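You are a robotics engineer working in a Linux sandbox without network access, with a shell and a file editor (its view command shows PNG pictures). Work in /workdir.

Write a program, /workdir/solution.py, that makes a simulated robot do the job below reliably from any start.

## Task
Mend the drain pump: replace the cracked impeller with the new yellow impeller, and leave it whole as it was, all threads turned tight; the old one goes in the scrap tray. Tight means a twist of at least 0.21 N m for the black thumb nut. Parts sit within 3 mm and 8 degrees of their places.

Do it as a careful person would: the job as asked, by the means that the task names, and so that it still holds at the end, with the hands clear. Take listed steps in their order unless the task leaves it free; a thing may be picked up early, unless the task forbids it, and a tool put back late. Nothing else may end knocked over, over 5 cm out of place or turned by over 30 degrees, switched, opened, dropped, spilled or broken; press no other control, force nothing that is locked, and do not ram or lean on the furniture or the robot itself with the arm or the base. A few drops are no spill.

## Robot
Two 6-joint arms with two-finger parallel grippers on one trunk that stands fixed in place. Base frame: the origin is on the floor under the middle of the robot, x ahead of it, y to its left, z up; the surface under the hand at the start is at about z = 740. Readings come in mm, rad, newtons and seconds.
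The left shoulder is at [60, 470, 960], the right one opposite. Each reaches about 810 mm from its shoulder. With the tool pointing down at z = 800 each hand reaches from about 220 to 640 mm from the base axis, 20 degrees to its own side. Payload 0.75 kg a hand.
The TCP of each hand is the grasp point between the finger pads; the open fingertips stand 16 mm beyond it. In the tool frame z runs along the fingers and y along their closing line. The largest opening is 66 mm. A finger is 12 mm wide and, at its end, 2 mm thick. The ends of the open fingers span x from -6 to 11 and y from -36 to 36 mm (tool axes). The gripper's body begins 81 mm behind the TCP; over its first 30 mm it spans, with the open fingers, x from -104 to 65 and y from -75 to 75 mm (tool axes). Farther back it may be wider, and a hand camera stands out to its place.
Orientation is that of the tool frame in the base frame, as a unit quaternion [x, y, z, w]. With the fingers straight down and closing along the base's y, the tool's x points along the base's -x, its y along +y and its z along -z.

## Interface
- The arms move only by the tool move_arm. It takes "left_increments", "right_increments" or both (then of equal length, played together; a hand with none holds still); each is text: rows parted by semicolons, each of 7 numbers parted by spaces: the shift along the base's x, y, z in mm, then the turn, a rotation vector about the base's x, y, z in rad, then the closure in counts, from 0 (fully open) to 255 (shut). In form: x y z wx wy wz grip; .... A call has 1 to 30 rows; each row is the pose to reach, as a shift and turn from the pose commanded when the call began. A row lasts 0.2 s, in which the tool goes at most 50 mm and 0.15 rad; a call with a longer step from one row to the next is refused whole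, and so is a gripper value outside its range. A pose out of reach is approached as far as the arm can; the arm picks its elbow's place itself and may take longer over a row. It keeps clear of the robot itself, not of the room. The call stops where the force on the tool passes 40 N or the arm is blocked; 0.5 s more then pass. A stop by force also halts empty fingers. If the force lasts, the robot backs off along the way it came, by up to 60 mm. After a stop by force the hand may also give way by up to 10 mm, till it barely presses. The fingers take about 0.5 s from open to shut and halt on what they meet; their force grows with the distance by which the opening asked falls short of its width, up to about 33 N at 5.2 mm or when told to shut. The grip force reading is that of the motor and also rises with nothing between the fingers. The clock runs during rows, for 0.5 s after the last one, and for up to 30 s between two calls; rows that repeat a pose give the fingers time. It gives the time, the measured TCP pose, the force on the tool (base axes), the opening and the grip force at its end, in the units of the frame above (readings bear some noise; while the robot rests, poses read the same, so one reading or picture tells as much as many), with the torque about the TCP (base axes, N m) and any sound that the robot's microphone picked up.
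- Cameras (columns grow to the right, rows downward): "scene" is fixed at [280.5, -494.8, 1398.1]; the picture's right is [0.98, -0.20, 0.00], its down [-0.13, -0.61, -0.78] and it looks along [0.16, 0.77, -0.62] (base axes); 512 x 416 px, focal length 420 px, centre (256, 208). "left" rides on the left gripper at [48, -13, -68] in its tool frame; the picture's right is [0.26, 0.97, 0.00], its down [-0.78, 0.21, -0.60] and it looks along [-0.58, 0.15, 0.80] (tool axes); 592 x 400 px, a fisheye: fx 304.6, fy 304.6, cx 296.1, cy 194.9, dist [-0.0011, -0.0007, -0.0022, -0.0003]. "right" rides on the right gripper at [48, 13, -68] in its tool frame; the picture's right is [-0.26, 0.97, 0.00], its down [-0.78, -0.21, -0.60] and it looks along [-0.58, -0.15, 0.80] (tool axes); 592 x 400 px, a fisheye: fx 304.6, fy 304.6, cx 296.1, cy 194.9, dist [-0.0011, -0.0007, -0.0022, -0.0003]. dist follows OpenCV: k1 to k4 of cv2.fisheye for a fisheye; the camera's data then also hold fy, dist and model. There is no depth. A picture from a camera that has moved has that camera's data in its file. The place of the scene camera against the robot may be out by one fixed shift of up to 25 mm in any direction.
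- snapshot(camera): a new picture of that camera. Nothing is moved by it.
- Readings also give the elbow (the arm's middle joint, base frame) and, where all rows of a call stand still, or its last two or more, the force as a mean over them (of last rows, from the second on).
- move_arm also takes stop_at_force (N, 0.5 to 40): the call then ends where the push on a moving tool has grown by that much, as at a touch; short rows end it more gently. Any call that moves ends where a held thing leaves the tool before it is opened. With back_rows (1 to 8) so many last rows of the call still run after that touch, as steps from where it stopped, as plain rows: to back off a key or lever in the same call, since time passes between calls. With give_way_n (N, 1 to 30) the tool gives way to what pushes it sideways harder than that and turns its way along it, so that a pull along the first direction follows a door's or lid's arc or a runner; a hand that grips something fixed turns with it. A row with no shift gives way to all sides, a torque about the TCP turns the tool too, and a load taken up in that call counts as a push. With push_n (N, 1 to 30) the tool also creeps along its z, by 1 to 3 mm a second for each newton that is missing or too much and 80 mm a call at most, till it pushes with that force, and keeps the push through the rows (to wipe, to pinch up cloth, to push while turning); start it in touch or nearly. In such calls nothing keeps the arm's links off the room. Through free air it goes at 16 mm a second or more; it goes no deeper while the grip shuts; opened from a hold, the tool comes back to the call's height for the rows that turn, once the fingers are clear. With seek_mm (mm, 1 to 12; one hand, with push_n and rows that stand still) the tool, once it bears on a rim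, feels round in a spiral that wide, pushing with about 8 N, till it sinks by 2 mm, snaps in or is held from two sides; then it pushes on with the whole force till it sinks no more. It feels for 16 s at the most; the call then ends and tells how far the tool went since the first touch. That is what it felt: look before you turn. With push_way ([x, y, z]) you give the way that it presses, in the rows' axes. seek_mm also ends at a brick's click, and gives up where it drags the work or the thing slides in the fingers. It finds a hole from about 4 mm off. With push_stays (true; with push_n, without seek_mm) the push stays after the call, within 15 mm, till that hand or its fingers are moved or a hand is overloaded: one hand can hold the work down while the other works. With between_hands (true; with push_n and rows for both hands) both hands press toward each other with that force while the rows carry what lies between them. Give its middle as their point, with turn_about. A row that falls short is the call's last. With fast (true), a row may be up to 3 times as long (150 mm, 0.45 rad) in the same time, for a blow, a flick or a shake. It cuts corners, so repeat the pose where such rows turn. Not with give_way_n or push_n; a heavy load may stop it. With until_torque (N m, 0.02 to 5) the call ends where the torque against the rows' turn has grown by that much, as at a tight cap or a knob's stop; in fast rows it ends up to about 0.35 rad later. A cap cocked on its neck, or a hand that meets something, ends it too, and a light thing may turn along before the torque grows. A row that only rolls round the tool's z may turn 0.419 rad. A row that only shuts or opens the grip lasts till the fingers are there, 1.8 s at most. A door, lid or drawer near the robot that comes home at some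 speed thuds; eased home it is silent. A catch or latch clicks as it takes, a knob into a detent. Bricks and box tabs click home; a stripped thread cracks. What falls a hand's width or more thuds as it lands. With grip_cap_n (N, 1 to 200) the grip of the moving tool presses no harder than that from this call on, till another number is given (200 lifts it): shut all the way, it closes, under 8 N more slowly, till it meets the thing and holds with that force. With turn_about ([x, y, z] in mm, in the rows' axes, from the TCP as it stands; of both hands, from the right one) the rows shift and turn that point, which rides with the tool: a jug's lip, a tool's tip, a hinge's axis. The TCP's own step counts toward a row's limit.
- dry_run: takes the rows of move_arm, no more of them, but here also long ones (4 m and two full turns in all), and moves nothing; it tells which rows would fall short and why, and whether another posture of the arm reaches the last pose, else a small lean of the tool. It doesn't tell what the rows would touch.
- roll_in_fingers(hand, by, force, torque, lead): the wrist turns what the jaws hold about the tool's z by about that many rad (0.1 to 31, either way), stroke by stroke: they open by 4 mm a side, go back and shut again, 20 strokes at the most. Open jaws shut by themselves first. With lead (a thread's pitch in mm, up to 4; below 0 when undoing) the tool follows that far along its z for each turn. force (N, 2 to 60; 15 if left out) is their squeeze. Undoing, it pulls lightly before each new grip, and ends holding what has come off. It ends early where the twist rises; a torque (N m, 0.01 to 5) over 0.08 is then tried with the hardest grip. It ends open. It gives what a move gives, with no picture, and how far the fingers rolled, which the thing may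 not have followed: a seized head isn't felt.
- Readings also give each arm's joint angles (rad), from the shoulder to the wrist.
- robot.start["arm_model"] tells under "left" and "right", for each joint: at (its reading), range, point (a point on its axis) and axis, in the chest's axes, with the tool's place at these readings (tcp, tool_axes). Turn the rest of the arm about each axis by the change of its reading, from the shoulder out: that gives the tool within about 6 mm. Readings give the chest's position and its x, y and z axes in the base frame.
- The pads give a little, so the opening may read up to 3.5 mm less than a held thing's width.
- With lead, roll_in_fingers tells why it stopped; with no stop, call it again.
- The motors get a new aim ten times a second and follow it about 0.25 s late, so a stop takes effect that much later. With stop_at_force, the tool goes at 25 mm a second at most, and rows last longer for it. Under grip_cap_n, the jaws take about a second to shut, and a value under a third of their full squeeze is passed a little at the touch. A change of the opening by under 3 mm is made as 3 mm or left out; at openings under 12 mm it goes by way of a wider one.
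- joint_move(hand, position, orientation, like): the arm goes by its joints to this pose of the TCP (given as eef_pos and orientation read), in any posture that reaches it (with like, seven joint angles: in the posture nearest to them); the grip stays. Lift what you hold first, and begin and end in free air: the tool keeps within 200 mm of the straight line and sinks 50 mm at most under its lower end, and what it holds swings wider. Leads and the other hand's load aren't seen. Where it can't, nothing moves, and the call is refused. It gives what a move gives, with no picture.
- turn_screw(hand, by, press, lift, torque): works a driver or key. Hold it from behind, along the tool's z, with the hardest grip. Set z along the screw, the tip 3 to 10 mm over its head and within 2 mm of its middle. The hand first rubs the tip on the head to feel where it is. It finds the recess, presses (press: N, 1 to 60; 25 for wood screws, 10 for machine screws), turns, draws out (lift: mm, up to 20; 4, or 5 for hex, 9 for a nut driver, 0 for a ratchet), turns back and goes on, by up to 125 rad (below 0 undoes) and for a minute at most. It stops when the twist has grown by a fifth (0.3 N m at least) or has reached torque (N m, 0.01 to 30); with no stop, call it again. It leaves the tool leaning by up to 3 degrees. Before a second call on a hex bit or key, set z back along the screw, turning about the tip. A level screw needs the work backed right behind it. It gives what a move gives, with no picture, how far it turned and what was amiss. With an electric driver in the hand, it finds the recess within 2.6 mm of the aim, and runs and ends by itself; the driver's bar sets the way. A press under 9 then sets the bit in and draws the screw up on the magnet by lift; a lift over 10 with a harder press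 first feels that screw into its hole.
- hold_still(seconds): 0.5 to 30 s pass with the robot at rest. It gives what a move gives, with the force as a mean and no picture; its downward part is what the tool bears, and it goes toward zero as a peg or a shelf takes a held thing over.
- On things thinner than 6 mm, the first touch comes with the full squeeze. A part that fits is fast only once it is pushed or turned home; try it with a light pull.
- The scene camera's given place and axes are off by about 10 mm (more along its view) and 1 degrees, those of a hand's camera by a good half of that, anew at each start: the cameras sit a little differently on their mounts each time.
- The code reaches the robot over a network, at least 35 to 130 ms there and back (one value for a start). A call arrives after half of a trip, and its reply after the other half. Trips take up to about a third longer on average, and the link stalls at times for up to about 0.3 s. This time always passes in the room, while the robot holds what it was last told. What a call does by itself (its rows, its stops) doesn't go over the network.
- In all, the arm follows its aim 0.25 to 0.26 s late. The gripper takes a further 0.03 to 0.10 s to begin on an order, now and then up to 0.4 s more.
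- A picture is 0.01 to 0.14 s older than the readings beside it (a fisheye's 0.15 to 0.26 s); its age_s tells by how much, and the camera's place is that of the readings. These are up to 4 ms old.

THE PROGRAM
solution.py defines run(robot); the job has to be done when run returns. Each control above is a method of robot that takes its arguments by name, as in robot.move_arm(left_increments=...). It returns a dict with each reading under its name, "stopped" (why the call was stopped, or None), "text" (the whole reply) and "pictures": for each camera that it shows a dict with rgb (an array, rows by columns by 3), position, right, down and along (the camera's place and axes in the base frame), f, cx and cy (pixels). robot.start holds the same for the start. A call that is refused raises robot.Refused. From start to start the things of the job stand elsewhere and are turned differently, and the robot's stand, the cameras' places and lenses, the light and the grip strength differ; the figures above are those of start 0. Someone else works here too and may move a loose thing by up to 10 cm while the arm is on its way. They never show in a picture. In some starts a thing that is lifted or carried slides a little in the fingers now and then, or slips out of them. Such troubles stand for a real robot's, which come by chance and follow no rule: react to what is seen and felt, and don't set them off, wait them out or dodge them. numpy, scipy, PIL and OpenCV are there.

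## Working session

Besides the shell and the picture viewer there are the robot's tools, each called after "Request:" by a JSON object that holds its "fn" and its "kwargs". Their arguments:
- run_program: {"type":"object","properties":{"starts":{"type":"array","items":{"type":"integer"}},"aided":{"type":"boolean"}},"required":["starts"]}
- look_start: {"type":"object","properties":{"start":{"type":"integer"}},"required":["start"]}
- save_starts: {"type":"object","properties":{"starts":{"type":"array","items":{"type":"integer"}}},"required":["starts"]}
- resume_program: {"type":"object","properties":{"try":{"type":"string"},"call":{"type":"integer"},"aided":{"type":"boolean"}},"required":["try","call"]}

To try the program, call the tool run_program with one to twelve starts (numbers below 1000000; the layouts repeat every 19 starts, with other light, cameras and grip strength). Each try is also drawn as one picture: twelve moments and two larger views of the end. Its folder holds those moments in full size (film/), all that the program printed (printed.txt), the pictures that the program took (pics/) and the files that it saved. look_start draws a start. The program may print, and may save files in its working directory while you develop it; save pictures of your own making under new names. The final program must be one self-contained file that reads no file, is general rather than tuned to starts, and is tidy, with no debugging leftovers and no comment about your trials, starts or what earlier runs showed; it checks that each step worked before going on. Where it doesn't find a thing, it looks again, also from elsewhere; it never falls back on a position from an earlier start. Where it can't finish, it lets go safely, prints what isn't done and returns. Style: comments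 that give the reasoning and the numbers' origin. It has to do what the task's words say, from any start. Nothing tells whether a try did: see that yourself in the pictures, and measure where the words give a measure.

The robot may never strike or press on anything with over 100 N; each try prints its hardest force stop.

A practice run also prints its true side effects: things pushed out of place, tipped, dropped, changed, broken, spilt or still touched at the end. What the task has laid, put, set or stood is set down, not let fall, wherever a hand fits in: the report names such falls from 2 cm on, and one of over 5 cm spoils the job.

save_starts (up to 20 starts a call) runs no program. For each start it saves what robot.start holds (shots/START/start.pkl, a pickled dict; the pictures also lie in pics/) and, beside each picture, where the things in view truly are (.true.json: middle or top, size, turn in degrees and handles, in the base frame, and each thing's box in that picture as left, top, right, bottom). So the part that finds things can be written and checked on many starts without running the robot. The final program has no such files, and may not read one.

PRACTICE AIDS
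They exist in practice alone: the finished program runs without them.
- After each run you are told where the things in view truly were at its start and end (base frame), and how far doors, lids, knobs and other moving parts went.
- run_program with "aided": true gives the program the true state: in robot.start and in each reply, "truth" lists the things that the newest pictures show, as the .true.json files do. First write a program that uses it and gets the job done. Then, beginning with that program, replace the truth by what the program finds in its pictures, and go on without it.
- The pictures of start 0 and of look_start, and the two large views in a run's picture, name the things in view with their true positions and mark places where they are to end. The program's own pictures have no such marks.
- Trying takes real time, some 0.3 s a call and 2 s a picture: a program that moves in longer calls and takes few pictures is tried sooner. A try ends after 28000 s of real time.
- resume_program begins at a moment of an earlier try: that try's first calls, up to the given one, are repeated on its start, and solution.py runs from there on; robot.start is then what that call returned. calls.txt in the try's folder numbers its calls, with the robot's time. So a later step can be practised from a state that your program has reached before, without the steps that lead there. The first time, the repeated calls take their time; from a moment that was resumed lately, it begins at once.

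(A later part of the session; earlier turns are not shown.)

```bash
cd /workdir; ls; ls dev dev/src; wc -l dev/src/*; cat dev/mk.sh; cat dev/harness.py; cat dev/e1.py
```

```text
__pycache__
dev
pics
runs
shots
solution.py
start0
dev:
__pycache__
ba.py
ba0.py
base0.py
chain.py
e1.py
fing0.py
fing1.py
fing2.py
fr1.py
geo.py
harness.py
kin1.py
kin2.py
last.sh
mk.sh
mont.py
poses0.pkl
poses1.pkl
poses2.pkl
poses3.pkl
pump1.py
pump2.py
src
vis.py

dev/src:
10_math.py
20_solids.py
30_models.py
40_vision.py
50_arm.py
60_world.py
   85 dev/src/10_math.py
   77 dev/src/20_solids.py
   56 dev/src/30_models.py
  238 dev/src/40_vision.py
  217 dev/src/50_arm.py
   85 dev/src/60_world.py
  758 total
#!/bin/bash
# usage: mk.sh exp.py  -> dev solution;  mk.sh -> final solution
cd /workdir/dev
if [ -n "$1" ]; then cat src/[0-8]*.py harness.py $1 > ../solution.py; else cat src/*.py > ../solution.py; fi
python3 -m py_compile ../solution.py
# development only: logs calls, saves overlays and checkpoints
import pickle, os, sys, time
np.set_printoptions(precision=2, suppress=True, linewidth=200)
_LOG=open('log.txt','w')
def log(*a): print(*a,file=_LOG,flush=True)
class Spy:
    def __init__(s,robot,n=0): s._r=robot; s.start=robot.start; s.Refused=robot.Refused; s.n=n; s.truth=robot.start.get('truth'); s.clock=0
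    def __getattr__(s,name):
        f=getattr(s._r,name)
        def call(**kw):
            s.n+=1; r=f(**kw)
            s.clock=r.get('clock',s.clock)
            if r.get('truth'): s.truth=r['truth']
            if name=='snapshot':
                s.last=r['pictures'][kw['camera']]; return r
            if name=='hold_still': return r
            extra=[l for l in r['text'].split('\n') if not l.startswith(('left_','right_','chest','clock','left joints allow','right joints allow','truth'))]
            side=kw.get('hand') or ('right' if 'right_increments' in kw else 'left')
            o={k:v for k,v in kw.items() if 'increments' not in k}
            if name!='dry_run': log(f"  #{s.n} {s.clock:.1f} {name} {side[0]} {o or ''} p{r[side+'_eef_pos']} w{r[side+'_gripper_width']} g{r[side+'_grasp_force']} F{r[side+'_force']} T{r[side+'_torque']}",r['stopped'] or '',extra or '')
            return r
        return call
_Pinit=Picture.__init__
def _pi(self,data): _Pinit(self,data); self.data=data; self.n=SPY.n if 'SPY' in globals() else 0
Picture.__init__=_pi
_Finit=Fit.__init__
_cnt=[0]
def overlay(view,x,sc=2):
    pic=view.picture; im=cv2.resize(((pic.data['rgb']/255)**0.75*255).astype(np.uint8),None,fx=sc,fy=sc,interpolation=cv2.INTER_CUBIC)
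    P,uv,n,w=view.edges(x,2); q=pic.project(apply(view.place(x),P)); r=((q-uv)*n).sum(1)
    for a,b,c in zip(q,w,r): cv2.circle(im,tuple(np.round(((a+.5)*sc-.5)*8).astype(int)),8,(255,0,0) if b==0 else (0,255,0) if abs(c)<1 else (255,0,255),-1,cv2.LINE_AA,3)
    return im[:,:,::-1]
def _fi(self,views,start,mean,root,reaches,*a,**k):
    _Finit(self,views,start,mean,root,reaches,*a,**k); _cnt[0]+=1
    os.makedirs('fit',exist_ok=True); name='fit/%04d_%03d'%(views[-1].picture.n,_cnt[0])
    if os.environ.get('NOFIT')!='1':
        cv2.imwrite(name+'.jpg',overlay(views[-1],self.x),[1,88])
    self.name=name; self.T=views[-1].place(self.x)
    log(f'    {name} share {self.share:.2f} n {self.count} surprise {self.surprise:.1f}')
Fit.__init__=_fi
_meas=World.measure
def _m(self,arm,picture,thing,*a,**k):
    before=inv(arm.tool)@thing.pose
    fit=_meas(self,arm,picture,thing,*a,**k)
    after=inv(arm.tool)@thing.pose
    if fit is not None and not hasattr(fit,'logged'):
        fit.logged=1; g=gap(after,before)
        log('    meas',thing.name,'change',g[:3],np.degrees(g[3:]),'at',thing.pose[:3,3],np.degrees(rotvec(thing.pose)),*(['in hand',after[:3,3],np.degrees(rotvec(after[:3,:3]@DOWN))] if thing.on is arm else []))
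        os.makedirs('obs',exist_ok=True)
        pickle.dump(dict(pic=picture.data,thing=thing.name,eye=arm.eye,width=arm.width,q=arm.q,tool=arm.tool,held=arm.held and arm.held.name,
            poses={t.name:inv(arm.tool@arm.eye)@t.pose for t in self.things if t.known},seated=[t.name for t in self.things if t.seated]),open('obs/'+fit.name[4:]+'.pkl','wb'))
    elif fit is None: log('    meas',thing.name,'FAILED')
    return fit
World.measure=_m
class _P(pickle.Pickler):
    def persistent_id(s,o):
        if isinstance(o,Spy): return 'robot'
        if isinstance(o,type) and globals().get(o.__name__) is o and o.__module__==Spy.__module__: return 'cls:'+o.__name__
class _U(pickle.Unpickler):
    def persistent_load(s,p): return SPY if p=='robot' else globals()[p[4:]]
    def find_class(s,m,n):
        return globals()[n] if n in globals() and isinstance(globals()[n],type) else super().find_class(m,n)
def checkpoint(w,tag):
    log(f'== checkpoint {tag} call {SPY.n} t {SPY.clock}')
    try:
        with open(f'ck_{tag}.pkl','wb') as f: _P(f).dump((SPY.n,w))
    except Exception as e: log('checkpoint failed',e)
def restore(path):
    n,w=_U(open(path,'rb')).load(); SPY.n=n; return w
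def spy(robot):
    global SPY
    SPY=Spy(robot); return SPY
def say(arm,tag,T=None):
    g=gap(arm.tool,T if T is not None else pose(R=DOWN)); log(tag,'tool' if T is None else 'miss',g[:3],np.degrees(g[3:]),'bias',arm.bias*1000)
def run(robot):
    robot=spy(robot)
    T={t['name']:t for t in robot.start['truth']}
    w=World(robot); L,R=w.left,w.right
    w.pump.put(None,upright(np.r_[np.array(T['pump housing']['centre'][:2])-[16,0],740]),standing(10,0.05))
    w.seat(w.housing,pose([0,0,78]))
    for n,s in zip(w.nuts,STUDS): w.seat(n,pose([*s,108]))
    R.go(pose([300,-330,1000],DOWN))
    L.go(pose([330,440,980],DOWN))
    log(L.calibrate(),gap(L.eye,L.mount))
    P=w.pump.pose
    for d,Rm in (([-40,20,200],DOWN),([-20,60,170],turn([0,0,-0.7])@DOWN),([-70,0,170],turn([0,-0.25,0])@DOWN)):
        G=P@pose(d,Rm); L.go(G); say(L,'go',G); w.measure(L,L.snapshot(),w.pump,True)
    log('err',np.degrees(w.belief['left lasting'][:6]),w.belief['left lasting'][6:])
    G=w.nuts[0].pose@pose([0,0,18+25],DOWN)
    L.jaws(42)
    L.go(G); say(L,'go',G); w.measure(L,L.snapshot(),w.pump)
    G=w.nuts[0].pose@pose([0,0,18+25],DOWN)
    log(L.settle(G)); say(L,'settle',G)
    G=w.nuts[0].pose@pose([0,0,19],DOWN)
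    L.go(G,step=8,near=True); say(L,'go',G); w.measure(L,L.snapshot(),w.pump); say(L,'seen',G)
    G=w.nuts[0].pose@pose([0,0,19],DOWN)
    log(L.settle(G)); say(L,'settle',G)
    checkpoint(w,'a')
    L.jaws(0); say(L,'shut',G); w.measure(L,L.snapshot(),w.pump); say(L,'seen',G)
    L.jaws(36)
    for i in range(4):
        L.take(robot.roll_in_fingers(hand='left',by=-12,force=25,lead=-1.0)); L.lose_track(); say(L,'rolled',G)
        log(L.reply['left_joint angles'],[k for k in L.reply if not k.startswith(('left_','right_','chest'))])
        robot.snapshot(camera='left'); robot.snapshot(camera='scene')
        if L.width<30: break
```

```bash
cd /workdir/dev; cat src/00* 2>/dev/null; cat src/10_math.py src/20_solids.py src/30_models.py
```

```text
import copy

import cv2
import numpy as np
from scipy.spatial import ConvexHull
from scipy.spatial.transform import Rotation

# ----------------------------------------------------------------------------- poses
# Poses are 4 x 4 matrices; lengths are in mm, angles in rad.

DOWN = np.diag([-1.0, 1.0, -1.0])      # fingers straight down, closing along y
UP = np.array([0.0, 0.0, 1.0])


def turn(v):
    """Rotation matrix of a rotation vector."""
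    return cv2.Rodrigues(np.array(v, float))[0]


def rotvec(R):
    return Rotation.from_matrix(R[:3, :3]).as_rotvec()


def pose(p=(0, 0, 0), R=None):
    T = np.eye(4)
    T[:3, 3] = p
    if R is not None:
        T[:3, :3] = R
    return T


def upright(p, yaw=0.0):
    return pose(p, turn(yaw * UP))


def yaw_of(T):
    return np.arctan2(T[1, 0], T[0, 0])


def tilt_of(T):
    """Angle between a frame's z and the vertical, whichever way up it is."""
    return np.arccos(min(1.0, abs(T[2, 2])))


def inv(T):
    return pose(-T[:3, :3].T @ T[:3, 3], T[:3, :3].T)


def apply(T, points):
    return np.asarray(points, float) @ T[:3, :3].T + T[:3, 3]


def nudge(x):
    """Pose of a shift and a rotation vector."""
    return pose(x[:3], turn(x[3:]))


def gap(A, B):
    """Shift and turn, in base axes, that take pose B to pose A."""
    return np.r_[A[:3, 3] - B[:3, 3], rotvec(A[:3, :3] @ B[:3, :3].T)]


def offset(T, x):
    """Pose T shifted and turned about its own origin, in base axes; undoes gap."""
    return pose(T[:3, 3] + x[:3], turn(x[3:]) @ T[:3, :3])


def raised(T, dz):
    return pose(dz * UP) @ T


def unit(v):
    return v / (np.linalg.norm(v, axis=-1, keepdims=True) + 1e-12)


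def wrap(angle, period=2 * np.pi):
    return (angle + period / 2) % period - period / 2


def squared_up(M):
    """Nearest rotation to axes that were given with few digits."""
    U, _, V = np.linalg.svd(M)
    return U @ V


# ----------------------------------------------------------------------------- shapes

# Colours as (brightness, red - blue, green - magenta), typical of the cameras' pictures.
# Only their differences are used, so exposure and colour cast matter little.
CHANNELS = np.array([[1 / 3, 1 / 3, 1 / 3], [1, 0, -1], [-0.5, 1, -0.5]], np.float32)
PAINT = {'bench': (135, -40, 3), 'wood': (160, 100, 15), 'black': (50, 2, 0), 'white': (200, 5, 1),
         'orange': (125, 150, -30), 'brass': (85, 90, 0), 'steel': (150, 8, 0), 'hole': (35, 15, 0),
         'yellow': (165, 150, 45), 'red': (100, 140, -65), 'finger': (42, 2, 0), 'bore': (110, 8, 0),
         'brown': (110, 70, 5), 'seal': (95, 110, -35)}


class Solid:
    """A convex body of one colour. Only the outline of a traced solid is used for measuring."""

    def __init__(self, points, paint, traced=True):
        self.points, self.paint, self.traced = np.array(points, float), paint, traced
        hull = ConvexHull(self.points)
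        _, first, face = np.unique(np.round(hull.equations, 5) + 0.0, axis=0, return_index=True, return_inverse=True)
        face = face.ravel()
        self.planes = hull.equations[first]
        # Each edge: its two corners and the two faces that meet there.
        self.edges = np.array([(*np.delete(hull.simplices[a], k), face[a], face[b])
                               for a, around in enumerate(hull.neighbors) for k, b in enumerate(around)
                               if face[a] < face[b]])

    def moved(self, T):
        solid = copy.copy(self)
        solid.points, solid.planes = apply(T, self.points), self.planes @ inv(T)
        return solid


def moved(solids, T):
    return [s.moved(T) for s in solids]


def ring(x, y, r, n=24):
    """Corners of a polygon that stands in for a circle of radius r."""
    a = np.arange(n) * 2 * np.pi / n
    r *= 1 + (np.pi / n) ** 2 / 3
    return np.column_stack([x + r * np.cos(a), y + r * np.sin(a)])


def prism(corners, z0, z1, paint, traced=True):
    return Solid([(x, y, z) for z in (z0, z1) for x, y in corners], paint, traced)


def box(x0, x1, y0, y1, z0, z1, paint, traced=True):
    return prism([(x0, y0), (x1, y0), (x1, y1), (x0, y1)], z0, z1, paint, traced)


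def cylinder(x, y, r, z0, z1, paint, traced=True):
    return prism(ring(x, y, r, 32 if r > 18 else 24 if r > 10 else 16), z0, z1, paint, traced)


def cast(solids, rays):
    """Depth and number of the first solid that each ray from the origin meets (-1: none)."""
    depth, which = np.full(len(rays), np.inf), np.full(len(rays), -1)
    for k, solid in enumerate(solids):
        middle = solid.points.mean(0)
        radius2 = ((solid.points - middle) ** 2).sum(1).max()
        near = np.flatnonzero(middle @ middle - np.maximum(rays @ middle, 0) ** 2 < radius2)
        if not len(near):
            continue
        slope = rays[near] @ solid.planes[:, :3].T
        entering = slope < -1e-9
        t = -solid.planes[:, 3] / np.where(entering, slope, np.maximum(slope, 1e-9))
        enter, leave = np.where(entering, t, 0).max(1), np.where(entering, np.inf, t).min(1)
        hit = (enter < leave) & (enter < depth[near])
        depth[near[hit]], which[near[hit]] = enter[hit], k
    return depth, which


def paints(solids):
    """Colours by solid number; number -1 gives the bench."""
    return np.array([PAINT[s.paint] for s in solids] + [PAINT['bench']], float)


# ----------------------------------------------------------------------------- the things
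BENCH_Z = 740.0
STUDS = [(-12.0, 54.0), (-12.0, -54.0)]
FLANGE_Z, IMPELLER_Z, NUT_Z = 78.0, 82.0, 108.0

PUMP = [
    box(-60, 60, -85, 85, 0, 11.3, 'wood'),
    *[cylinder(x, y, 4.1, 12.3, 12.8, 'steel') for x in (-48, 48) for y in (-73, 73)],
    box(-44, -15, -23, 23, 25, 58, 'orange', False),
    box(-20, 30, -26, 26, 20, 60, 'black', False),
    cylinder(0, 0, 17, 55, 74, 'black', False),
    *[box(-28, 42, s * 27, s * 44, 10, 55, 'wood', False) for s in (-1, 1)],
    prism([(x, s * y) for x, y in ((-32.8, 20.1), (-22.5, 60.9), (-18.1, 63.8), (-2.1, 63.6), (32.5, 20.1))
           for s in (-1, 1)], 72.7, FLANGE_Z, 'black'),
    *[cylinder(x, y, 2.8, FLANGE_Z, 120, 'steel', False) for x, y in STUDS],
]

HOUSING = [
    cylinder(0, 0, 29, 0, 30.4, 'white'),
    cylinder(0, 0, 15.1, 25, 56.3, 'white'),
    cylinder(0, 0, 12, 55, 56.32, 'bore', False),
    Solid([(x, y, z) for x in (20, 61.6) for y, z in ring(0, 14.4, 9.5, 16)], 'white'),
    *[cylinder(x, y, 8.5, 0, 30, 'white') for x, y in STUDS],
    *[prism([(x * t + d * 1.8, y * t + d * np.sign(y) * 0.4) for t in (0.4, 0.95) for d in (-1, 1)], 0, 30.1, 'white')
      for x, y in STUDS],
]

NUT = [
    cylinder(0, 0, 7.5, 0, 7.2, 'brass', False),
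    cylinder(0, 0, 13.4, 7.1, 17, 'black'),
    cylinder(0, 0, 4.76, 16, 17.02, 'brass'),
    cylinder(0, 0, 2.6, 16, 17.04, 'hole', False),
]


def impeller(paint):
    return [cylinder(0, 0, 20, 0, 3, paint), cylinder(0, 0, 7, 2, 29, paint),
            box(-20.5, 20.5, -1.5, 1.5, 2, 18, paint), box(-1.5, 1.5, -20.5, 20.5, 2, 18, paint)]


def finger(side):
    """One finger in tool axes with the jaws shut: the wedge, the bulge behind it and the root."""
    wedge = [(8.28, 0.2, 16.05), (-1.38, -0.08, 15.52), (8.28, 1.68, 16.05), (-1.38, 1.68, 15.02),
             (19.87, 6.0, -39.83), (19.45, 26.26, -39.83), (-21.78, 5.65, -40.27), (-18.78, 26.26, -40.24)]
    bulge = [(x, y - slope * (z + 52), z) for y, slope in ((7.2, 0.107), (26.5, 0.3)) for x, z in ring(20.3, -50.4, 8.5, 16)]
    root = [(x, y, z) for x in (-23, 19) for y, z in ((6, -40), (21, -40), (8, -60), (27, -60), (9, -75), (27, -75))]
    return [Solid(np.array(points) * [1, side, 1], 'finger', points is wedge) for points in (wedge, bulge, root)]


FINGERS = {side: finger(side) for side in (-1, 1)}


def fingers(opening):
    return [s for side in (-1, 1) for s in moved(FINGERS[side], pose([0, side * opening / 2, 0]))]
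```

```bash
cd /workdir/dev; cat src/40_vision.py
```

```text
# ----------------------------------------------------------------------------- measuring in pictures

class Picture:
    def __init__(self, data):
        self.f = np.array([data['f'], data.get('fy', data['f'])])
        self.centre = np.array([data['cx'], data['cy']])
        self.dist = data.get('dist')
        self.given = pose(data['position'], squared_up(np.column_stack([data['right'], data['down'], data['along']])))
        self.colours = data['rgb'].astype(np.float32) @ CHANNELS.T
        self.size = np.array(self.colours.shape[1::-1])

    def bend(self, angle):
        k, a2 = self.dist, angle * angle
        return 1 + a2 * (k[0] + a2 * (k[1] + a2 * (k[2] + a2 * k[3])))

    def project(self, P):
        """Pixels of points given in the camera's frame."""
        if self.dist is None:
            return self.centre + self.f * P[..., :2] / np.maximum(P[..., 2:], 1.0)
        r = np.hypot(P[..., 0], P[..., 1]) + 1e-12
        angle = np.minimum(np.arctan2(r, P[..., 2]), 1.6)       # the lens formula holds no farther out
        return self.centre + self.f * P[..., :2] * (angle * self.bend(angle) / r)[..., None]

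    def rays(self, uv):
        xy = (np.asarray(uv, float) - self.centre) / self.f
        if self.dist is None:
            return unit(np.concatenate([xy, np.ones_like(xy[..., :1])], -1))
        d = np.linalg.norm(xy, axis=-1, keepdims=True) + 1e-12
        angle = d / self.bend(d / self.bend(d))
        return np.concatenate([xy / d * np.sin(angle), np.cos(angle)], -1)

    def inside(self, uv, margin):
        ok = ((uv > margin) & (uv < self.size - 1 - margin)).all(-1)
        if self.dist is not None:                               # a fisheye's corners are black
            ok &= np.linalg.norm(uv - self.centre, axis=-1) < 305 - margin
        return ok

    def covered(self, solids):
        """Mask of the pixels that these solids hide or that show nothing, with 4 px to spare."""
        grid = np.stack(np.meshgrid(np.arange(2, self.size[0], 4), np.arange(2, self.size[1], 4)), -1)
        flat = grid.reshape(-1, 2)
        mask = (cast(solids, self.rays(flat))[1] >= 0) | ~self.inside(flat, 0)
        mask = cv2.dilate(mask.reshape(grid.shape[:2]).astype(np.uint8), np.ones((3, 3), np.uint8))
        return cv2.resize(mask, self.size.tolist(), interpolation=cv2.INTER_NEAREST) > 0


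def sample(image, uv):
    out = cv2.remap(image, uv.astype(np.float32), None, cv2.INTER_LINEAR, borderMode=cv2.BORDER_REPLICATE)
    return out.reshape(uv.shape[:-1] + (-1,))


def tones(colours, level):
    """Warmth and lightness against the bench's brightness, each clipped so that shading counts little."""
    y = colours[..., 0]
    return np.stack([np.clip((colours[..., 1] / (y + 25) - 0.1) / 0.3, -1, 1),
                     np.clip(np.log((y + 10) / (level + 10)) / 0.7, -1, 0.6)], -1).astype(np.float32)


class View:
    """A body in one picture. place(x) gives its pose in the camera's frame for the unknowns x.

    The other solids, given in the camera's frame, may hide it or lie behind it; what the
    blind ones cover is not looked at.
    """

    def __init__(self, picture, body, place, others=(), blind=()):
        self.picture, self.body, self.place = picture, body, place
        self.others, self.blind = list(others), list(blind)

    def outline(self, x):
        """Every 4 px along the body's visible outline: point, pixel, outward normal and step in colour."""
        pic, T = self.picture, self.place(x)
        body, rows = moved(self.body, T), [np.zeros((0, 10))]
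        for k, solid in enumerate(body):
            front = solid.planes[:, 3] > 0
            edges = solid.edges[front[solid.edges[:, 2]] != front[solid.edges[:, 3]]]
            if not solid.traced or not len(edges):
                continue
            a, b = solid.points[edges[:, 0]], solid.points[edges[:, 1]]
            length = np.linalg.norm(pic.project(a) - pic.project(b), axis=1).clip(1e-6, 800)
            ends = np.cumsum(length)
            at = np.arange(2, ends[-1], 4)
            i = np.searchsorted(ends, at)
            t = ((ends[i] - at) / length[i])[:, None]
            out = unit(np.cross(a[i], b[i]))
            out *= -np.sign(out @ solid.points.mean(0))[:, None]
            rows.append(np.column_stack([a[i] * t + b[i] * (1 - t), unit(b[i] - a[i]), out, np.full(len(i), k)]))
        rows = np.vstack(rows)
        P, along, out, own = rows[:, :3], rows[:, 3:6], rows[:, 6:9], rows[:, 9]
        uv = pic.project(P)
        normal = unit(pic.project(P + 0.1 * along) - uv)[:, ::-1] * [1, -1]
        normal *= np.sign(((pic.project(P + 0.1 * out) - uv) * normal).sum(1))[:, None]
        # An edge is of use where nothing hides it and each side keeps its colour for 2 px.
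        solids = body + self.others + self.blind
        depth, which = cast(solids, pic.rays(np.vstack([uv + d * normal for d in (-2, -0.7, 0.7, 2.5)])))
        depth, which = depth.reshape(4, -1), which.reshape(4, -1)
        colour = paints(solids)[which]
        step = colour[1] - colour[2]
        ok = (which[1] == own) & (colour[0] == colour[1]).all(1) & (colour[2] == colour[3]).all(1)
        ok &= (np.linalg.norm(step, axis=1) > 35) & (depth[2] > np.linalg.norm(P, axis=1) - 3) & pic.inside(uv, 5)
        return apply(inv(T), P[ok]), uv[ok], normal[ok], step[ok]

    def edges(self, x, reach):
        """The outline's points with the pixels where the picture has that step, and how clear it is (0 to 1)."""
        P, uv, normal, step = self.outline(x)
        if not len(P):
            return P, uv, normal, np.zeros(0)
        s = np.arange(-reach - 1, reach + 1.01, 0.5)
        line, along = uv[:, None] + s[:, None] * normal[:, None], normal[:, None, ::-1] * [1, -1]
        profile = sum(sample(self.picture.colours, line + d * along) for d in (-1, 0, 1)) / 3
        weight = step * [0.5, 1, 1]                             # shadows change brightness more than hue
        value = np.einsum('nsc,nc->ns', profile, weight / (weight * step).sum(1, keepdims=True))
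        drop, s = value[:, :-4] - value[:, 4:], s[2:-2]
        peak = (drop[:, 1:-1] >= drop[:, :-2]) & (drop[:, 1:-1] > drop[:, 2:])
        i = np.where(peak, drop[:, 1:-1] * (1 - 0.5 * (s[1:-1] / reach) ** 2), -1).argmax(1) + 1
        n = np.arange(len(i))
        a, b, c = drop[n, i - 1], drop[n, i], drop[n, i + 1]
        found = peak[n, i - 1] & (b > 0.1)
        shift = np.where(found, s[i] + 0.25 * (a - c) / np.minimum(a - 2 * b + c, -1e-6), 0)
        return P, uv + shift[:, None] * normal, normal, np.where(found, np.minimum(b / 0.3, 1), 0)

    def patch(self, x, count=700, rim=12):
        """Points on the body and on a rim around it, with the tones expected there."""
        pic, T = self.picture, self.place(x)
        body = moved(self.body, T)
        uv = pic.project(np.vstack([s.points for s in body]))
        rim = min(rim, 0.2 * np.ptp(uv, axis=0).max())
        low, high = np.maximum(uv.min(0) - rim, 0), np.minimum(uv.max(0) + rim, pic.size)
        if (high - low).min() < 6:
            return None
        d = np.sqrt(np.prod(high - low) / count)
        grid = np.stack(np.meshgrid(np.arange(low[0], high[0], d), np.arange(low[1], high[1], d)), -1)
        rays, solids = pic.rays(grid.reshape(-1, 2)), body + self.others
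        depth, which = cast(solids, rays)
        own = (which >= 0) & (which < len(body))
        if own.sum() < 10:
            return None
        kernel = np.ones((2 * int(np.ceil(rim / d)) + 1,) * 2, np.uint8)
        keep = cv2.dilate(own.reshape(grid.shape[:2]).astype(np.uint8), kernel).ravel() > 0
        P = rays * np.where(own, depth, np.median(depth[own]))[:, None]
        return apply(inv(T), P[keep]), tones(paints(solids)[which[keep]], PAINT['bench'][0])

    def search(self, x, root, rounds=7, count=200):
        """Coarse match of coloured areas by the cross-entropy method; root is a square root of x's covariance."""
        pic = self.picture
        mask = pic.covered(self.blind)
        bench = ~mask & (pic.colours[..., 1] < -0.08 * pic.colours[..., 0])
        level = np.median(pic.colours[..., 0][bench if bench.sum() > 500 else ~mask])
        seen = np.dstack([tones(pic.colours, level), mask.astype(np.float32)])
        # However many unknowns there are, a pose has six directions: search along those only.
        T = self.place(x)
        effect = np.column_stack([gap(self.place(x + d / 100), T) * [1, 1, 1, 50, 50, 50] for d in root.T])
        basis = root @ np.linalg.svd(effect, full_matrices=False)[2].T
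        rng, mean, cov = np.random.default_rng(0), np.zeros(basis.shape[1]), np.eye(basis.shape[1])
        for k in range(rounds):
            if k % 2 == 0:
                patch = self.patch(x + basis @ mean)
                if patch is None:
                    return x, np.inf
            z = rng.multivariate_normal(mean, cov, count * (3 if k == 0 else 1))
            z[0] = mean
            uv = pic.project(np.stack([apply(self.place(x + basis @ v), patch[0]) for v in z]))
            got = sample(cv2.GaussianBlur(seen, (0, 0), max(1.0, 4 - k)), uv)
            unseen = np.maximum(got[..., 2], ~pic.inside(uv, 0))
            miss = np.minimum(((got[..., :2] - patch[1]) ** 2).sum(-1), 2)
            cost = ((1 - unseen) * miss + 0.7 * unseen).mean(1) + 0.002 * (z ** 2).sum(1)
            best = z[np.argsort(cost)[:16]]
            mean = best[:5].mean(0)
            cov = (best - mean).T @ (best - mean) / len(best) + 0.1 * cov
        return x + basis @ mean, cost.min()


class Fit:
    """Moves the unknowns from start till the views' outlines lie on the pictures' edges.

    mean and root give what was known before. The result is x with its covariance, the
    number of outline points that matched within a pixel, and their share of all.
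    """

    def __init__(self, views, start, mean, root, reaches):
        z, eye = np.linalg.solve(root, start - mean), np.eye(len(mean))
        for reach in reaches:
            found = [(view, *view.edges(mean + root @ z, reach)) for view in views]

            def misses(z):
                return np.concatenate([((view.picture.project(apply(view.place(mean + root @ z), P)) - uv) * n).sum(1)
                                       for view, P, uv, n, _ in found])

            clear, miss = np.concatenate([f[-1] for f in found]), misses(z)
            J = np.column_stack([(misses(z + d / 1000) - miss) * 1000 for d in eye])
            step = 0 * z
            for scale in reach / np.array([2, 3, 4, 5]):        # outliers count less and less
                w = clear / (1 + ((miss + J @ step) / max(scale, 0.5)) ** 2) / max(1.0, reach / 2) ** 2
                information = J.T @ (J * w[:, None]) + eye
                step = -np.linalg.solve(information, J.T @ (w * miss) + z)
            z = z + step
        matched = (clear > 0) & (np.abs(miss + J @ step) < 1)
        self.x, self.cov = mean + root @ z, root @ np.linalg.inv(information) @ root.T
        self.count, self.share = matched.sum(), matched.sum() / max(1, len(matched))
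        self.surprise = np.linalg.norm(z)


class Belief:
    """One Gaussian over named groups of unknowns, so that a picture of one thing corrects the others too."""

    def __init__(self):
        self.mean, self.cov, self.slots = np.zeros(0), np.zeros((0, 0)), {}

    def __getitem__(self, name):
        return self.mean[self.slots[name]]

    def forget(self, name, sigma, keep=0.0):
        """Lets a group fall back toward zero with this spread; keep is the part that stays."""
        if name not in self.slots:
            self.slots[name] = len(self.mean) + np.arange(len(sigma))
            self.mean, self.cov = np.pad(self.mean, (0, len(sigma))), np.pad(self.cov, (0, len(sigma)))
        i = self.slots[name]
        self.mean[i] *= keep
        self.cov[i] *= keep
        self.cov[:, i] *= keep
        self.cov[i, i] += (1 - keep ** 2) * np.square(sigma)

    def loosen(self, name, sigma):
        self.cov[self.slots[name], self.slots[name]] += np.square(sigma)

    def part(self, names):
        """Numbers, mean and square root of the covariance of these groups."""
        i = np.concatenate([self.slots[name] for name in names])
        return i, self.mean[i], np.linalg.cholesky(self.cov[np.ix_(i, i)])

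    def absorb(self, i, fit):
        before = self.cov[np.ix_(i, i)]
        gain = np.linalg.solve(before, self.cov[i]).T
        self.mean += gain @ (fit.x - self.mean[i])
        self.cov += gain @ (fit.cov - before) @ gain.T
        self.cov = (self.cov + self.cov.T) / 2
```

```bash
cd /workdir/dev; cat src/50_arm.py src/60_world.py
```

```text
# ----------------------------------------------------------------------------- the arms

JOINTS = [0, 1, 3, 4, 5, 6]            # the third of the seven readings is a dummy
OPEN = 66.0
MM_PER_RAD = np.array([1, 1, 1, 200, 200, 200.0])      # a turn weighs as it moves the tool, 200 mm from the wrist
# Half the friction band: how far a joint's command must lead before the joint follows (measured).
BAND = np.array([5, 13, 16, 4.5, 4.5, 5.5]) / 1000
# The readings' errors act like offsets of the six joints, a shift, and a small rest that is local to a posture.
LASTING_ERROR = [0.02, 0.01, 0.015, 0.045, 0.03, 0.045, 4, 4, 6]
LOCAL_ERROR = [0.5, 0.5, 0.5, 0.002, 0.002, 0.002]
# The left hand camera in tool axes, as the pictures' data give it; the right one is its mirror image.
MOUNT = pose([48.8, -11.9, -67.4], squared_up([[0.2563, -0.7758, -0.5765], [0.9666, 0.2059, 0.1527], [0.0002, -0.5964, 0.8027]]))


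class Chain:
    """An arm's kinematics, from robot.start['arm_model']."""

    def __init__(self, model, chest):
        self.zero, self.range = np.array(model['at'])[JOINTS], np.array(model['range'])[JOINTS]
        self.axes = unit(np.array(model['axis'])[JOINTS]) @ chest[:3, :3].T
        self.points = apply(chest, np.array(model['point'])[JOINTS])
        self.tool = chest @ pose(model['tcp'], squared_up(np.array(model['tool_axes']).T))
        self.shoulder = self.points[1]
        self.hand_length = np.linalg.norm(self.tool[:3, 3] - self.points[4])
        self.stretch = np.linalg.norm(self.points[2] - self.points[1]) + np.linalg.norm(self.points[4] - self.points[2])

    def forward(self, q):
        """The tool's pose and its Jacobian."""
        T, axes, points = np.eye(4), [], []
        for axis, point, angle in zip(self.axes, self.points, q - self.zero):
            axes.append(T[:3, :3] @ axis)
            points.append(apply(T, point))
            R = turn(axis * angle)
            T = T @ pose(point - R @ point, R)
        T = T @ self.tool
        return T, np.vstack([np.cross(axes, T[:3, 3] - np.array(points)).T, np.transpose(axes)])

    def inverse(self, T, q, hold=0.0):
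        """Joint angles for pose T, next to q; hold (mm per rad) keeps them near q where T says little."""
        seed = q = np.array(q, float)
        for _ in range(40):
            F, J = self.forward(q)
            J = J * MM_PER_RAD[:, None]
            step = np.linalg.solve(J.T @ J + np.eye(6) * (9 + hold ** 2), J.T @ (gap(T, F) * MM_PER_RAD) + hold ** 2 * (seed - q))
            q = q + step / max(1, np.abs(step).max() / 0.3)
            if np.abs(step).max() < 2e-5:
                break
        return q

    def slack(self, T):
        """How far the wrist stays inside the arm's full stretch at this tool pose."""
        return self.stretch - np.linalg.norm(T[:3, 3] - self.hand_length * T[:3, 2] - self.shoulder)

    def posture(self, T):
        """Joint angles for pose T with the elbow up and the last joint within half a turn of its middle."""
        def bearing(p):
            return np.arctan2(*(p - self.shoulder)[1::-1])

        q = np.array([0, 0.5, 1.3, 0, 1.35, 0])               # hand down at mid reach
        q[0] = self.zero[0] + self.axes[0, 2] * wrap(bearing(T[:3, 3]) - bearing(self.points[4]))
        F, J = self.forward(q)
        q[5] = rotvec(T[:3, :3] @ F[:3, :3].T) @ J[3:, 5]
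        q = self.inverse(T, q)
        q[5] = wrap(q[5])
        return q


class Arm:
    """Moves a hand to true poses, making up for the readings' errors and the joints' friction."""

    def __init__(self, robot, side, belief):
        self.robot, self.side, self.belief = robot, side, belief
        start = robot.start
        self.chain = Chain(start['arm_model'][side], pose(start['chest position'], squared_up(np.transpose(start['chest axes']))))
        self.mount = MOUNT if side == 'left' else np.diag([1, -1, 1, 1.0]) @ MOUNT @ np.diag([-1, 1, 1, 1.0])
        self.eye = self.mount                                   # where the camera truly sits
        self.lasting, self.local = side + ' lasting', side + ' local'
        belief.forget(self.lasting, LASTING_ERROR)
        belief.forget(self.local, LOCAL_ERROR)
        self.grip, self.held = 0, None
        self.take(start)
        self.lose_track()
        self.last_seen = self.read

    def take(self, reply):
        side = self.side
        self.reply = reply
        self.read = pose(reply[side + '_eef_pos'], Rotation.from_quat(reply[side + '_orientation']).as_matrix())
        self.q = self.chain.inverse(self.read, np.array(reply[side + '_joint angles'])[JOINTS], hold=80)
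        self.width = reply[side + '_gripper_width']
        self.force, self.torque = np.array(reply[side + '_force']), np.array(reply[side + '_torque'])
        return reply

    def lose_track(self):
        """After a stop or a move of the robot's own making, the commanded pose is known only to be near the tool."""
        self.command, self.bias, self.trust = self.read, np.zeros(6), np.zeros(6)

    def error_map(self, q):
        """Matrix from the lasting and local errors to the tool's shift and turn in this posture."""
        return np.hstack([self.chain.forward(q)[1], np.eye(6)[:, :3], np.eye(6)])

    def error(self, q):
        return self.error_map(q) @ np.r_[self.belief[self.lasting], self.belief[self.local]]

    @property
    def tool(self):
        """The tool's true pose."""
        return offset(self.read, self.error(self.q))

    def joints_for(self, T, seed=None):
        """The joint readings at which the tool is truly at T."""
        q = self.chain.posture(T) if seed is None else seed
        for _ in range(2):
            q = self.chain.inverse(offset(T, -self.error(q)), q)
        return q

    def play(self, poses, grips=None, **options):
        """Sends commanded poses as rows, in as many calls as they need; False if a call ended early."""
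        grips = grips or [self.grip] * len(poses)
        # 16 rows turn 2.4 rad at most, so their rotation vectors never wrap around.
        size = 30 if max(np.linalg.norm(gap(T, self.command)[3:]) for T in poses) < 2.4 else 16
        for k in range(0, len(poses), size):
            rows = '; '.join('%.2f %.2f %.2f %.5f %.5f %.5f %d' % (*gap(T, self.command), grip)
                             for T, grip in zip(poses[k:k + size], grips[k:]))
            reply = self.take(self.robot.move_arm(**{self.side + '_increments': rows}, **options))
            self.command, self.grip = poses[k:k + size][-1], grips[k:k + size][-1]
            if reply['stopped'] or 'out of reach' in reply['text'] or 'push_n' in options:
                self.lose_track()
                return not reply['stopped']
        return True

    def follow(self, path, rest=0, extra=None, **options):
        """Takes the joints along a path, leading each by its friction band in the way that it goes."""
        start, lead = self.q, self.chain.inverse(self.command, self.q) - self.q - self.bias
        poses, way, anchor = [self.command], np.zeros(6), self.q
        for q in path:
            moving = np.abs(q - anchor) > 0.0007                # less than the readings' noise isn't worth a start
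            way, anchor = np.where(moving, np.sign(q - anchor), way), np.where(moving, q, anchor)
            T = self.chain.forward(anchor + self.bias + np.where(way, way * BAND, lead) + (0 if extra is None else extra))[0]
            step = gap(T, poses[-1])
            n = int(np.ceil(max(np.linalg.norm(step[:3]) / 48, np.linalg.norm(step[3:]) / 0.145, 1e-6)))
            poses += [offset(poses[-1], step * k / n) for k in range(1, n + 1)]
        command = poses[-1]
        done = self.play(poses[1:] + poses[-1:] * rest, **options)
        if self.command is command:
            # A joint that has followed shows where its band's edge is; one that hasn't needs more lead.
            surplus = self.chain.inverse(command, self.q) - self.q - self.bias - way * BAND
            stuck = (way != 0) & (np.abs(self.q - start) < 0.0007) & (np.abs(anchor - start) < 0.02)
            self.bias += np.where(stuck, way * np.minimum(np.abs(surplus) + 0.001, 0.005), np.abs(way) * surplus * np.where(self.trust, 0.6, 1.0))
            self.trust = np.maximum(self.trust, np.abs(way) * ~stuck)
        return done

    def line(self, T, step=40.0, near=False):
        """Joint path on which the TCP goes straight to T while the joints share out the turn."""
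        goal = self.joints_for(T, self.q if near else None)
        A, B = self.chain.forward(self.q)[0], self.chain.forward(goal)[0]
        n = int(np.ceil(max(np.linalg.norm(B[:3, 3] - A[:3, 3]) / step, np.abs(goal - self.q).max() / 0.125,
                            np.linalg.norm(gap(B, A)[3:]) / 0.125, 1e-6)))
        path = []
        for t in np.arange(1, n) / n:
            q = self.q + t * (goal - self.q)
            between = pose(A[:3, 3] + t * (B[:3, 3] - A[:3, 3]), self.chain.forward(q)[0][:3, :3])
            path.append(self.chain.inverse(between, q) if self.chain.slack(between) > 3 else q)
        return path + [goal]

    def go(self, T, step=40.0, near=False, **options):
        return self.follow(self.line(T, step, near), **options)

    def settle(self, T, point=(0, 0, 0), within=0.5, height=1.5, twist=0.012, tries=6):
        """Corrects till this point of the tool is in its place; the wrist, with the least friction, does the finest part."""
        for _ in range(tries):
            miss = apply(T, point) - apply(self.tool, point)
            spin = gap(T, self.tool)[3:]
            posed = abs(miss[2]) < height and np.linalg.norm(spin[:2]) < 0.02
            if posed and abs(spin[2]) < twist and np.linalg.norm(miss[:2]) < within:
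                return True
            if posed and np.linalg.norm(miss[:2]) < 2.5:
                J = self.chain.forward(self.q)[1][:, 3:]
                J = np.vstack([(J[:3] + np.cross(J[3:].T, T[:3, :3] @ point).T)[:2], J[5]])
                goal = self.q + np.r_[0, 0, 0, np.linalg.solve(J, np.r_[miss[:2], spin[2]])]
            else:
                goal = self.joints_for(T, self.q)
            if not self.follow([goal], rest=1):
                return False
        return False

    def jaws(self, opening, **options):
        """Opens or shuts the jaws to this width without moving the arm."""
        self.play([self.command] * 2, [int(round(255 * (1 - opening / OPEN)))] * 2, **options)

    def snapshot(self):
        """A picture and the tool's pose as read. The wait lets the picture, up to 0.26 s old, catch up."""
        self.take(self.robot.hold_still(seconds=0.5))
        picture = Picture(self.robot.snapshot(camera=self.side)['pictures'][self.side])
        travel = np.linalg.norm(gap(self.read, self.last_seen) * MM_PER_RAD)
        self.belief.forget(self.local, LOCAL_ERROR, keep=0.9 * np.exp(-travel / 80))
        self.last_seen = self.read
        return picture

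    def calibrate(self):
        """Finds where the camera truly sits from the fingers' outlines at three openings."""
        def place(x):
            return inv(pose(x[:3]) @ self.mount @ pose(R=turn(x[3:])))

        views = []
        for opening in (20, 42, OPEN):
            self.jaws(opening)
            picture = self.snapshot()
            views.append(View(picture, fingers(self.width), place))
        mean, root = np.zeros(6), np.diag([5, 5, 5, 0.01, 0.01, 0.01])
        fit = Fit(views, views[-1].search(mean, root)[0], mean, root, (20, 12, 8, 5, 3, 2, 2))
        if fit.share < 0.75:
            return False
        self.eye = inv(place(fit.x))
        return True


# ----------------------------------------------------------------------------- what is where

class Thing:
    """A body whose pose is kept on the bench (on is None), on another thing or in a hand."""

    def __init__(self, name, solids, belief):
        self.name, self.solids, self.belief = name, solids, belief
        self.on, self.base, self.seated = None, None, False

    def put(self, on, base, sigma):
        self.on, self.base, self.seated = on, base, False
        self.belief.forget(self.name, sigma)

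    @property
    def known(self):
        return self.base is not None

    @property
    def local(self):
        return self.base @ nudge(self.belief[self.name])

    @property
    def pose(self):
        frame = np.eye(4) if self.on is None else self.on.tool if isinstance(self.on, Arm) else self.on.pose
        return frame @ self.local

    @property
    def xy(self):
        return self.pose[:2, 3]


def standing(shift, spin):
    """Spread of a pose that is unsure on the bench but upright."""
    return [shift, shift, 0.2, 0.002, 0.002, spin]


class World:
    def __init__(self, robot):
        self.robot, self.belief = robot, Belief()
        self.left, self.right = Arm(robot, 'left', self.belief), Arm(robot, 'right', self.belief)
        self.pump = Thing('pump', PUMP, self.belief)
        self.housing = Thing('pump housing', HOUSING, self.belief)
        self.nuts = [Thing(name + ' thumb nut', NUT, self.belief) for name in ('first', 'second')]
        self.old = Thing('cracked impeller', impeller('brown'), self.belief)
        self.new = Thing('yellow impeller', impeller('yellow'), self.belief)
        self.things = [self.pump, self.housing, *self.nuts, self.old, self.new]

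    def seat(self, part, place):
        part.put(self.pump, place, [0.1] * 3 + [0.001] * 3)
        part.seated = True

    def measure(self, arm, picture, thing, wide=False, need=0.6):
        """Fits a thing to a hand's picture and, if it matches, corrects the belief. Gives the fit or None."""
        group = [t for t in self.things if t is thing or (t.on is thing and t.seated)]
        body = [s for t in group for s in (t.solids if t is thing else moved(t.solids, t.local))]
        to_camera = inv(arm.tool @ arm.eye)
        rest = [t for t in self.things if t.known and t not in group]
        others = [s for t in rest if t.on is not arm for s in moved(t.solids, to_camera @ t.pose)]
        blind = moved(fingers(arm.width), inv(arm.eye))
        blind += [s for t in rest if t.on is arm for s in moved(t.solids, to_camera @ t.pose)]
        if thing.on is arm:
            names = [thing.name]

            def place(x):
                return inv(arm.eye) @ thing.base @ nudge(x)
        else:
            stack = [thing] if thing.on is None else [thing.on, thing]
            names = [arm.lasting, arm.local] + [t.name for t in stack]
            error_map, read = arm.error_map(arm.q), picture.given @ inv(arm.mount)

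            def place(x):
                T = inv(offset(read, error_map @ x[:15]) @ arm.eye)
                for t, part in zip(stack, x[15:].reshape(-1, 6)):
                    T = T @ t.base @ nudge(part)
                return T
        i, mean, root = self.belief.part(names)
        view = View(picture, body, place, others, blind)
        start = view.search(mean, root)[0] if wide else mean
        fit = Fit([view], start, mean, root, (8, 5, 3, 2, 2) if wide else (6, 4, 3, 2, 2))
        if fit.share < need or fit.count < 15:
            return None if wide else self.measure(arm, picture, thing, True, need)
        self.belief.absorb(i, fit)
        return fit
```

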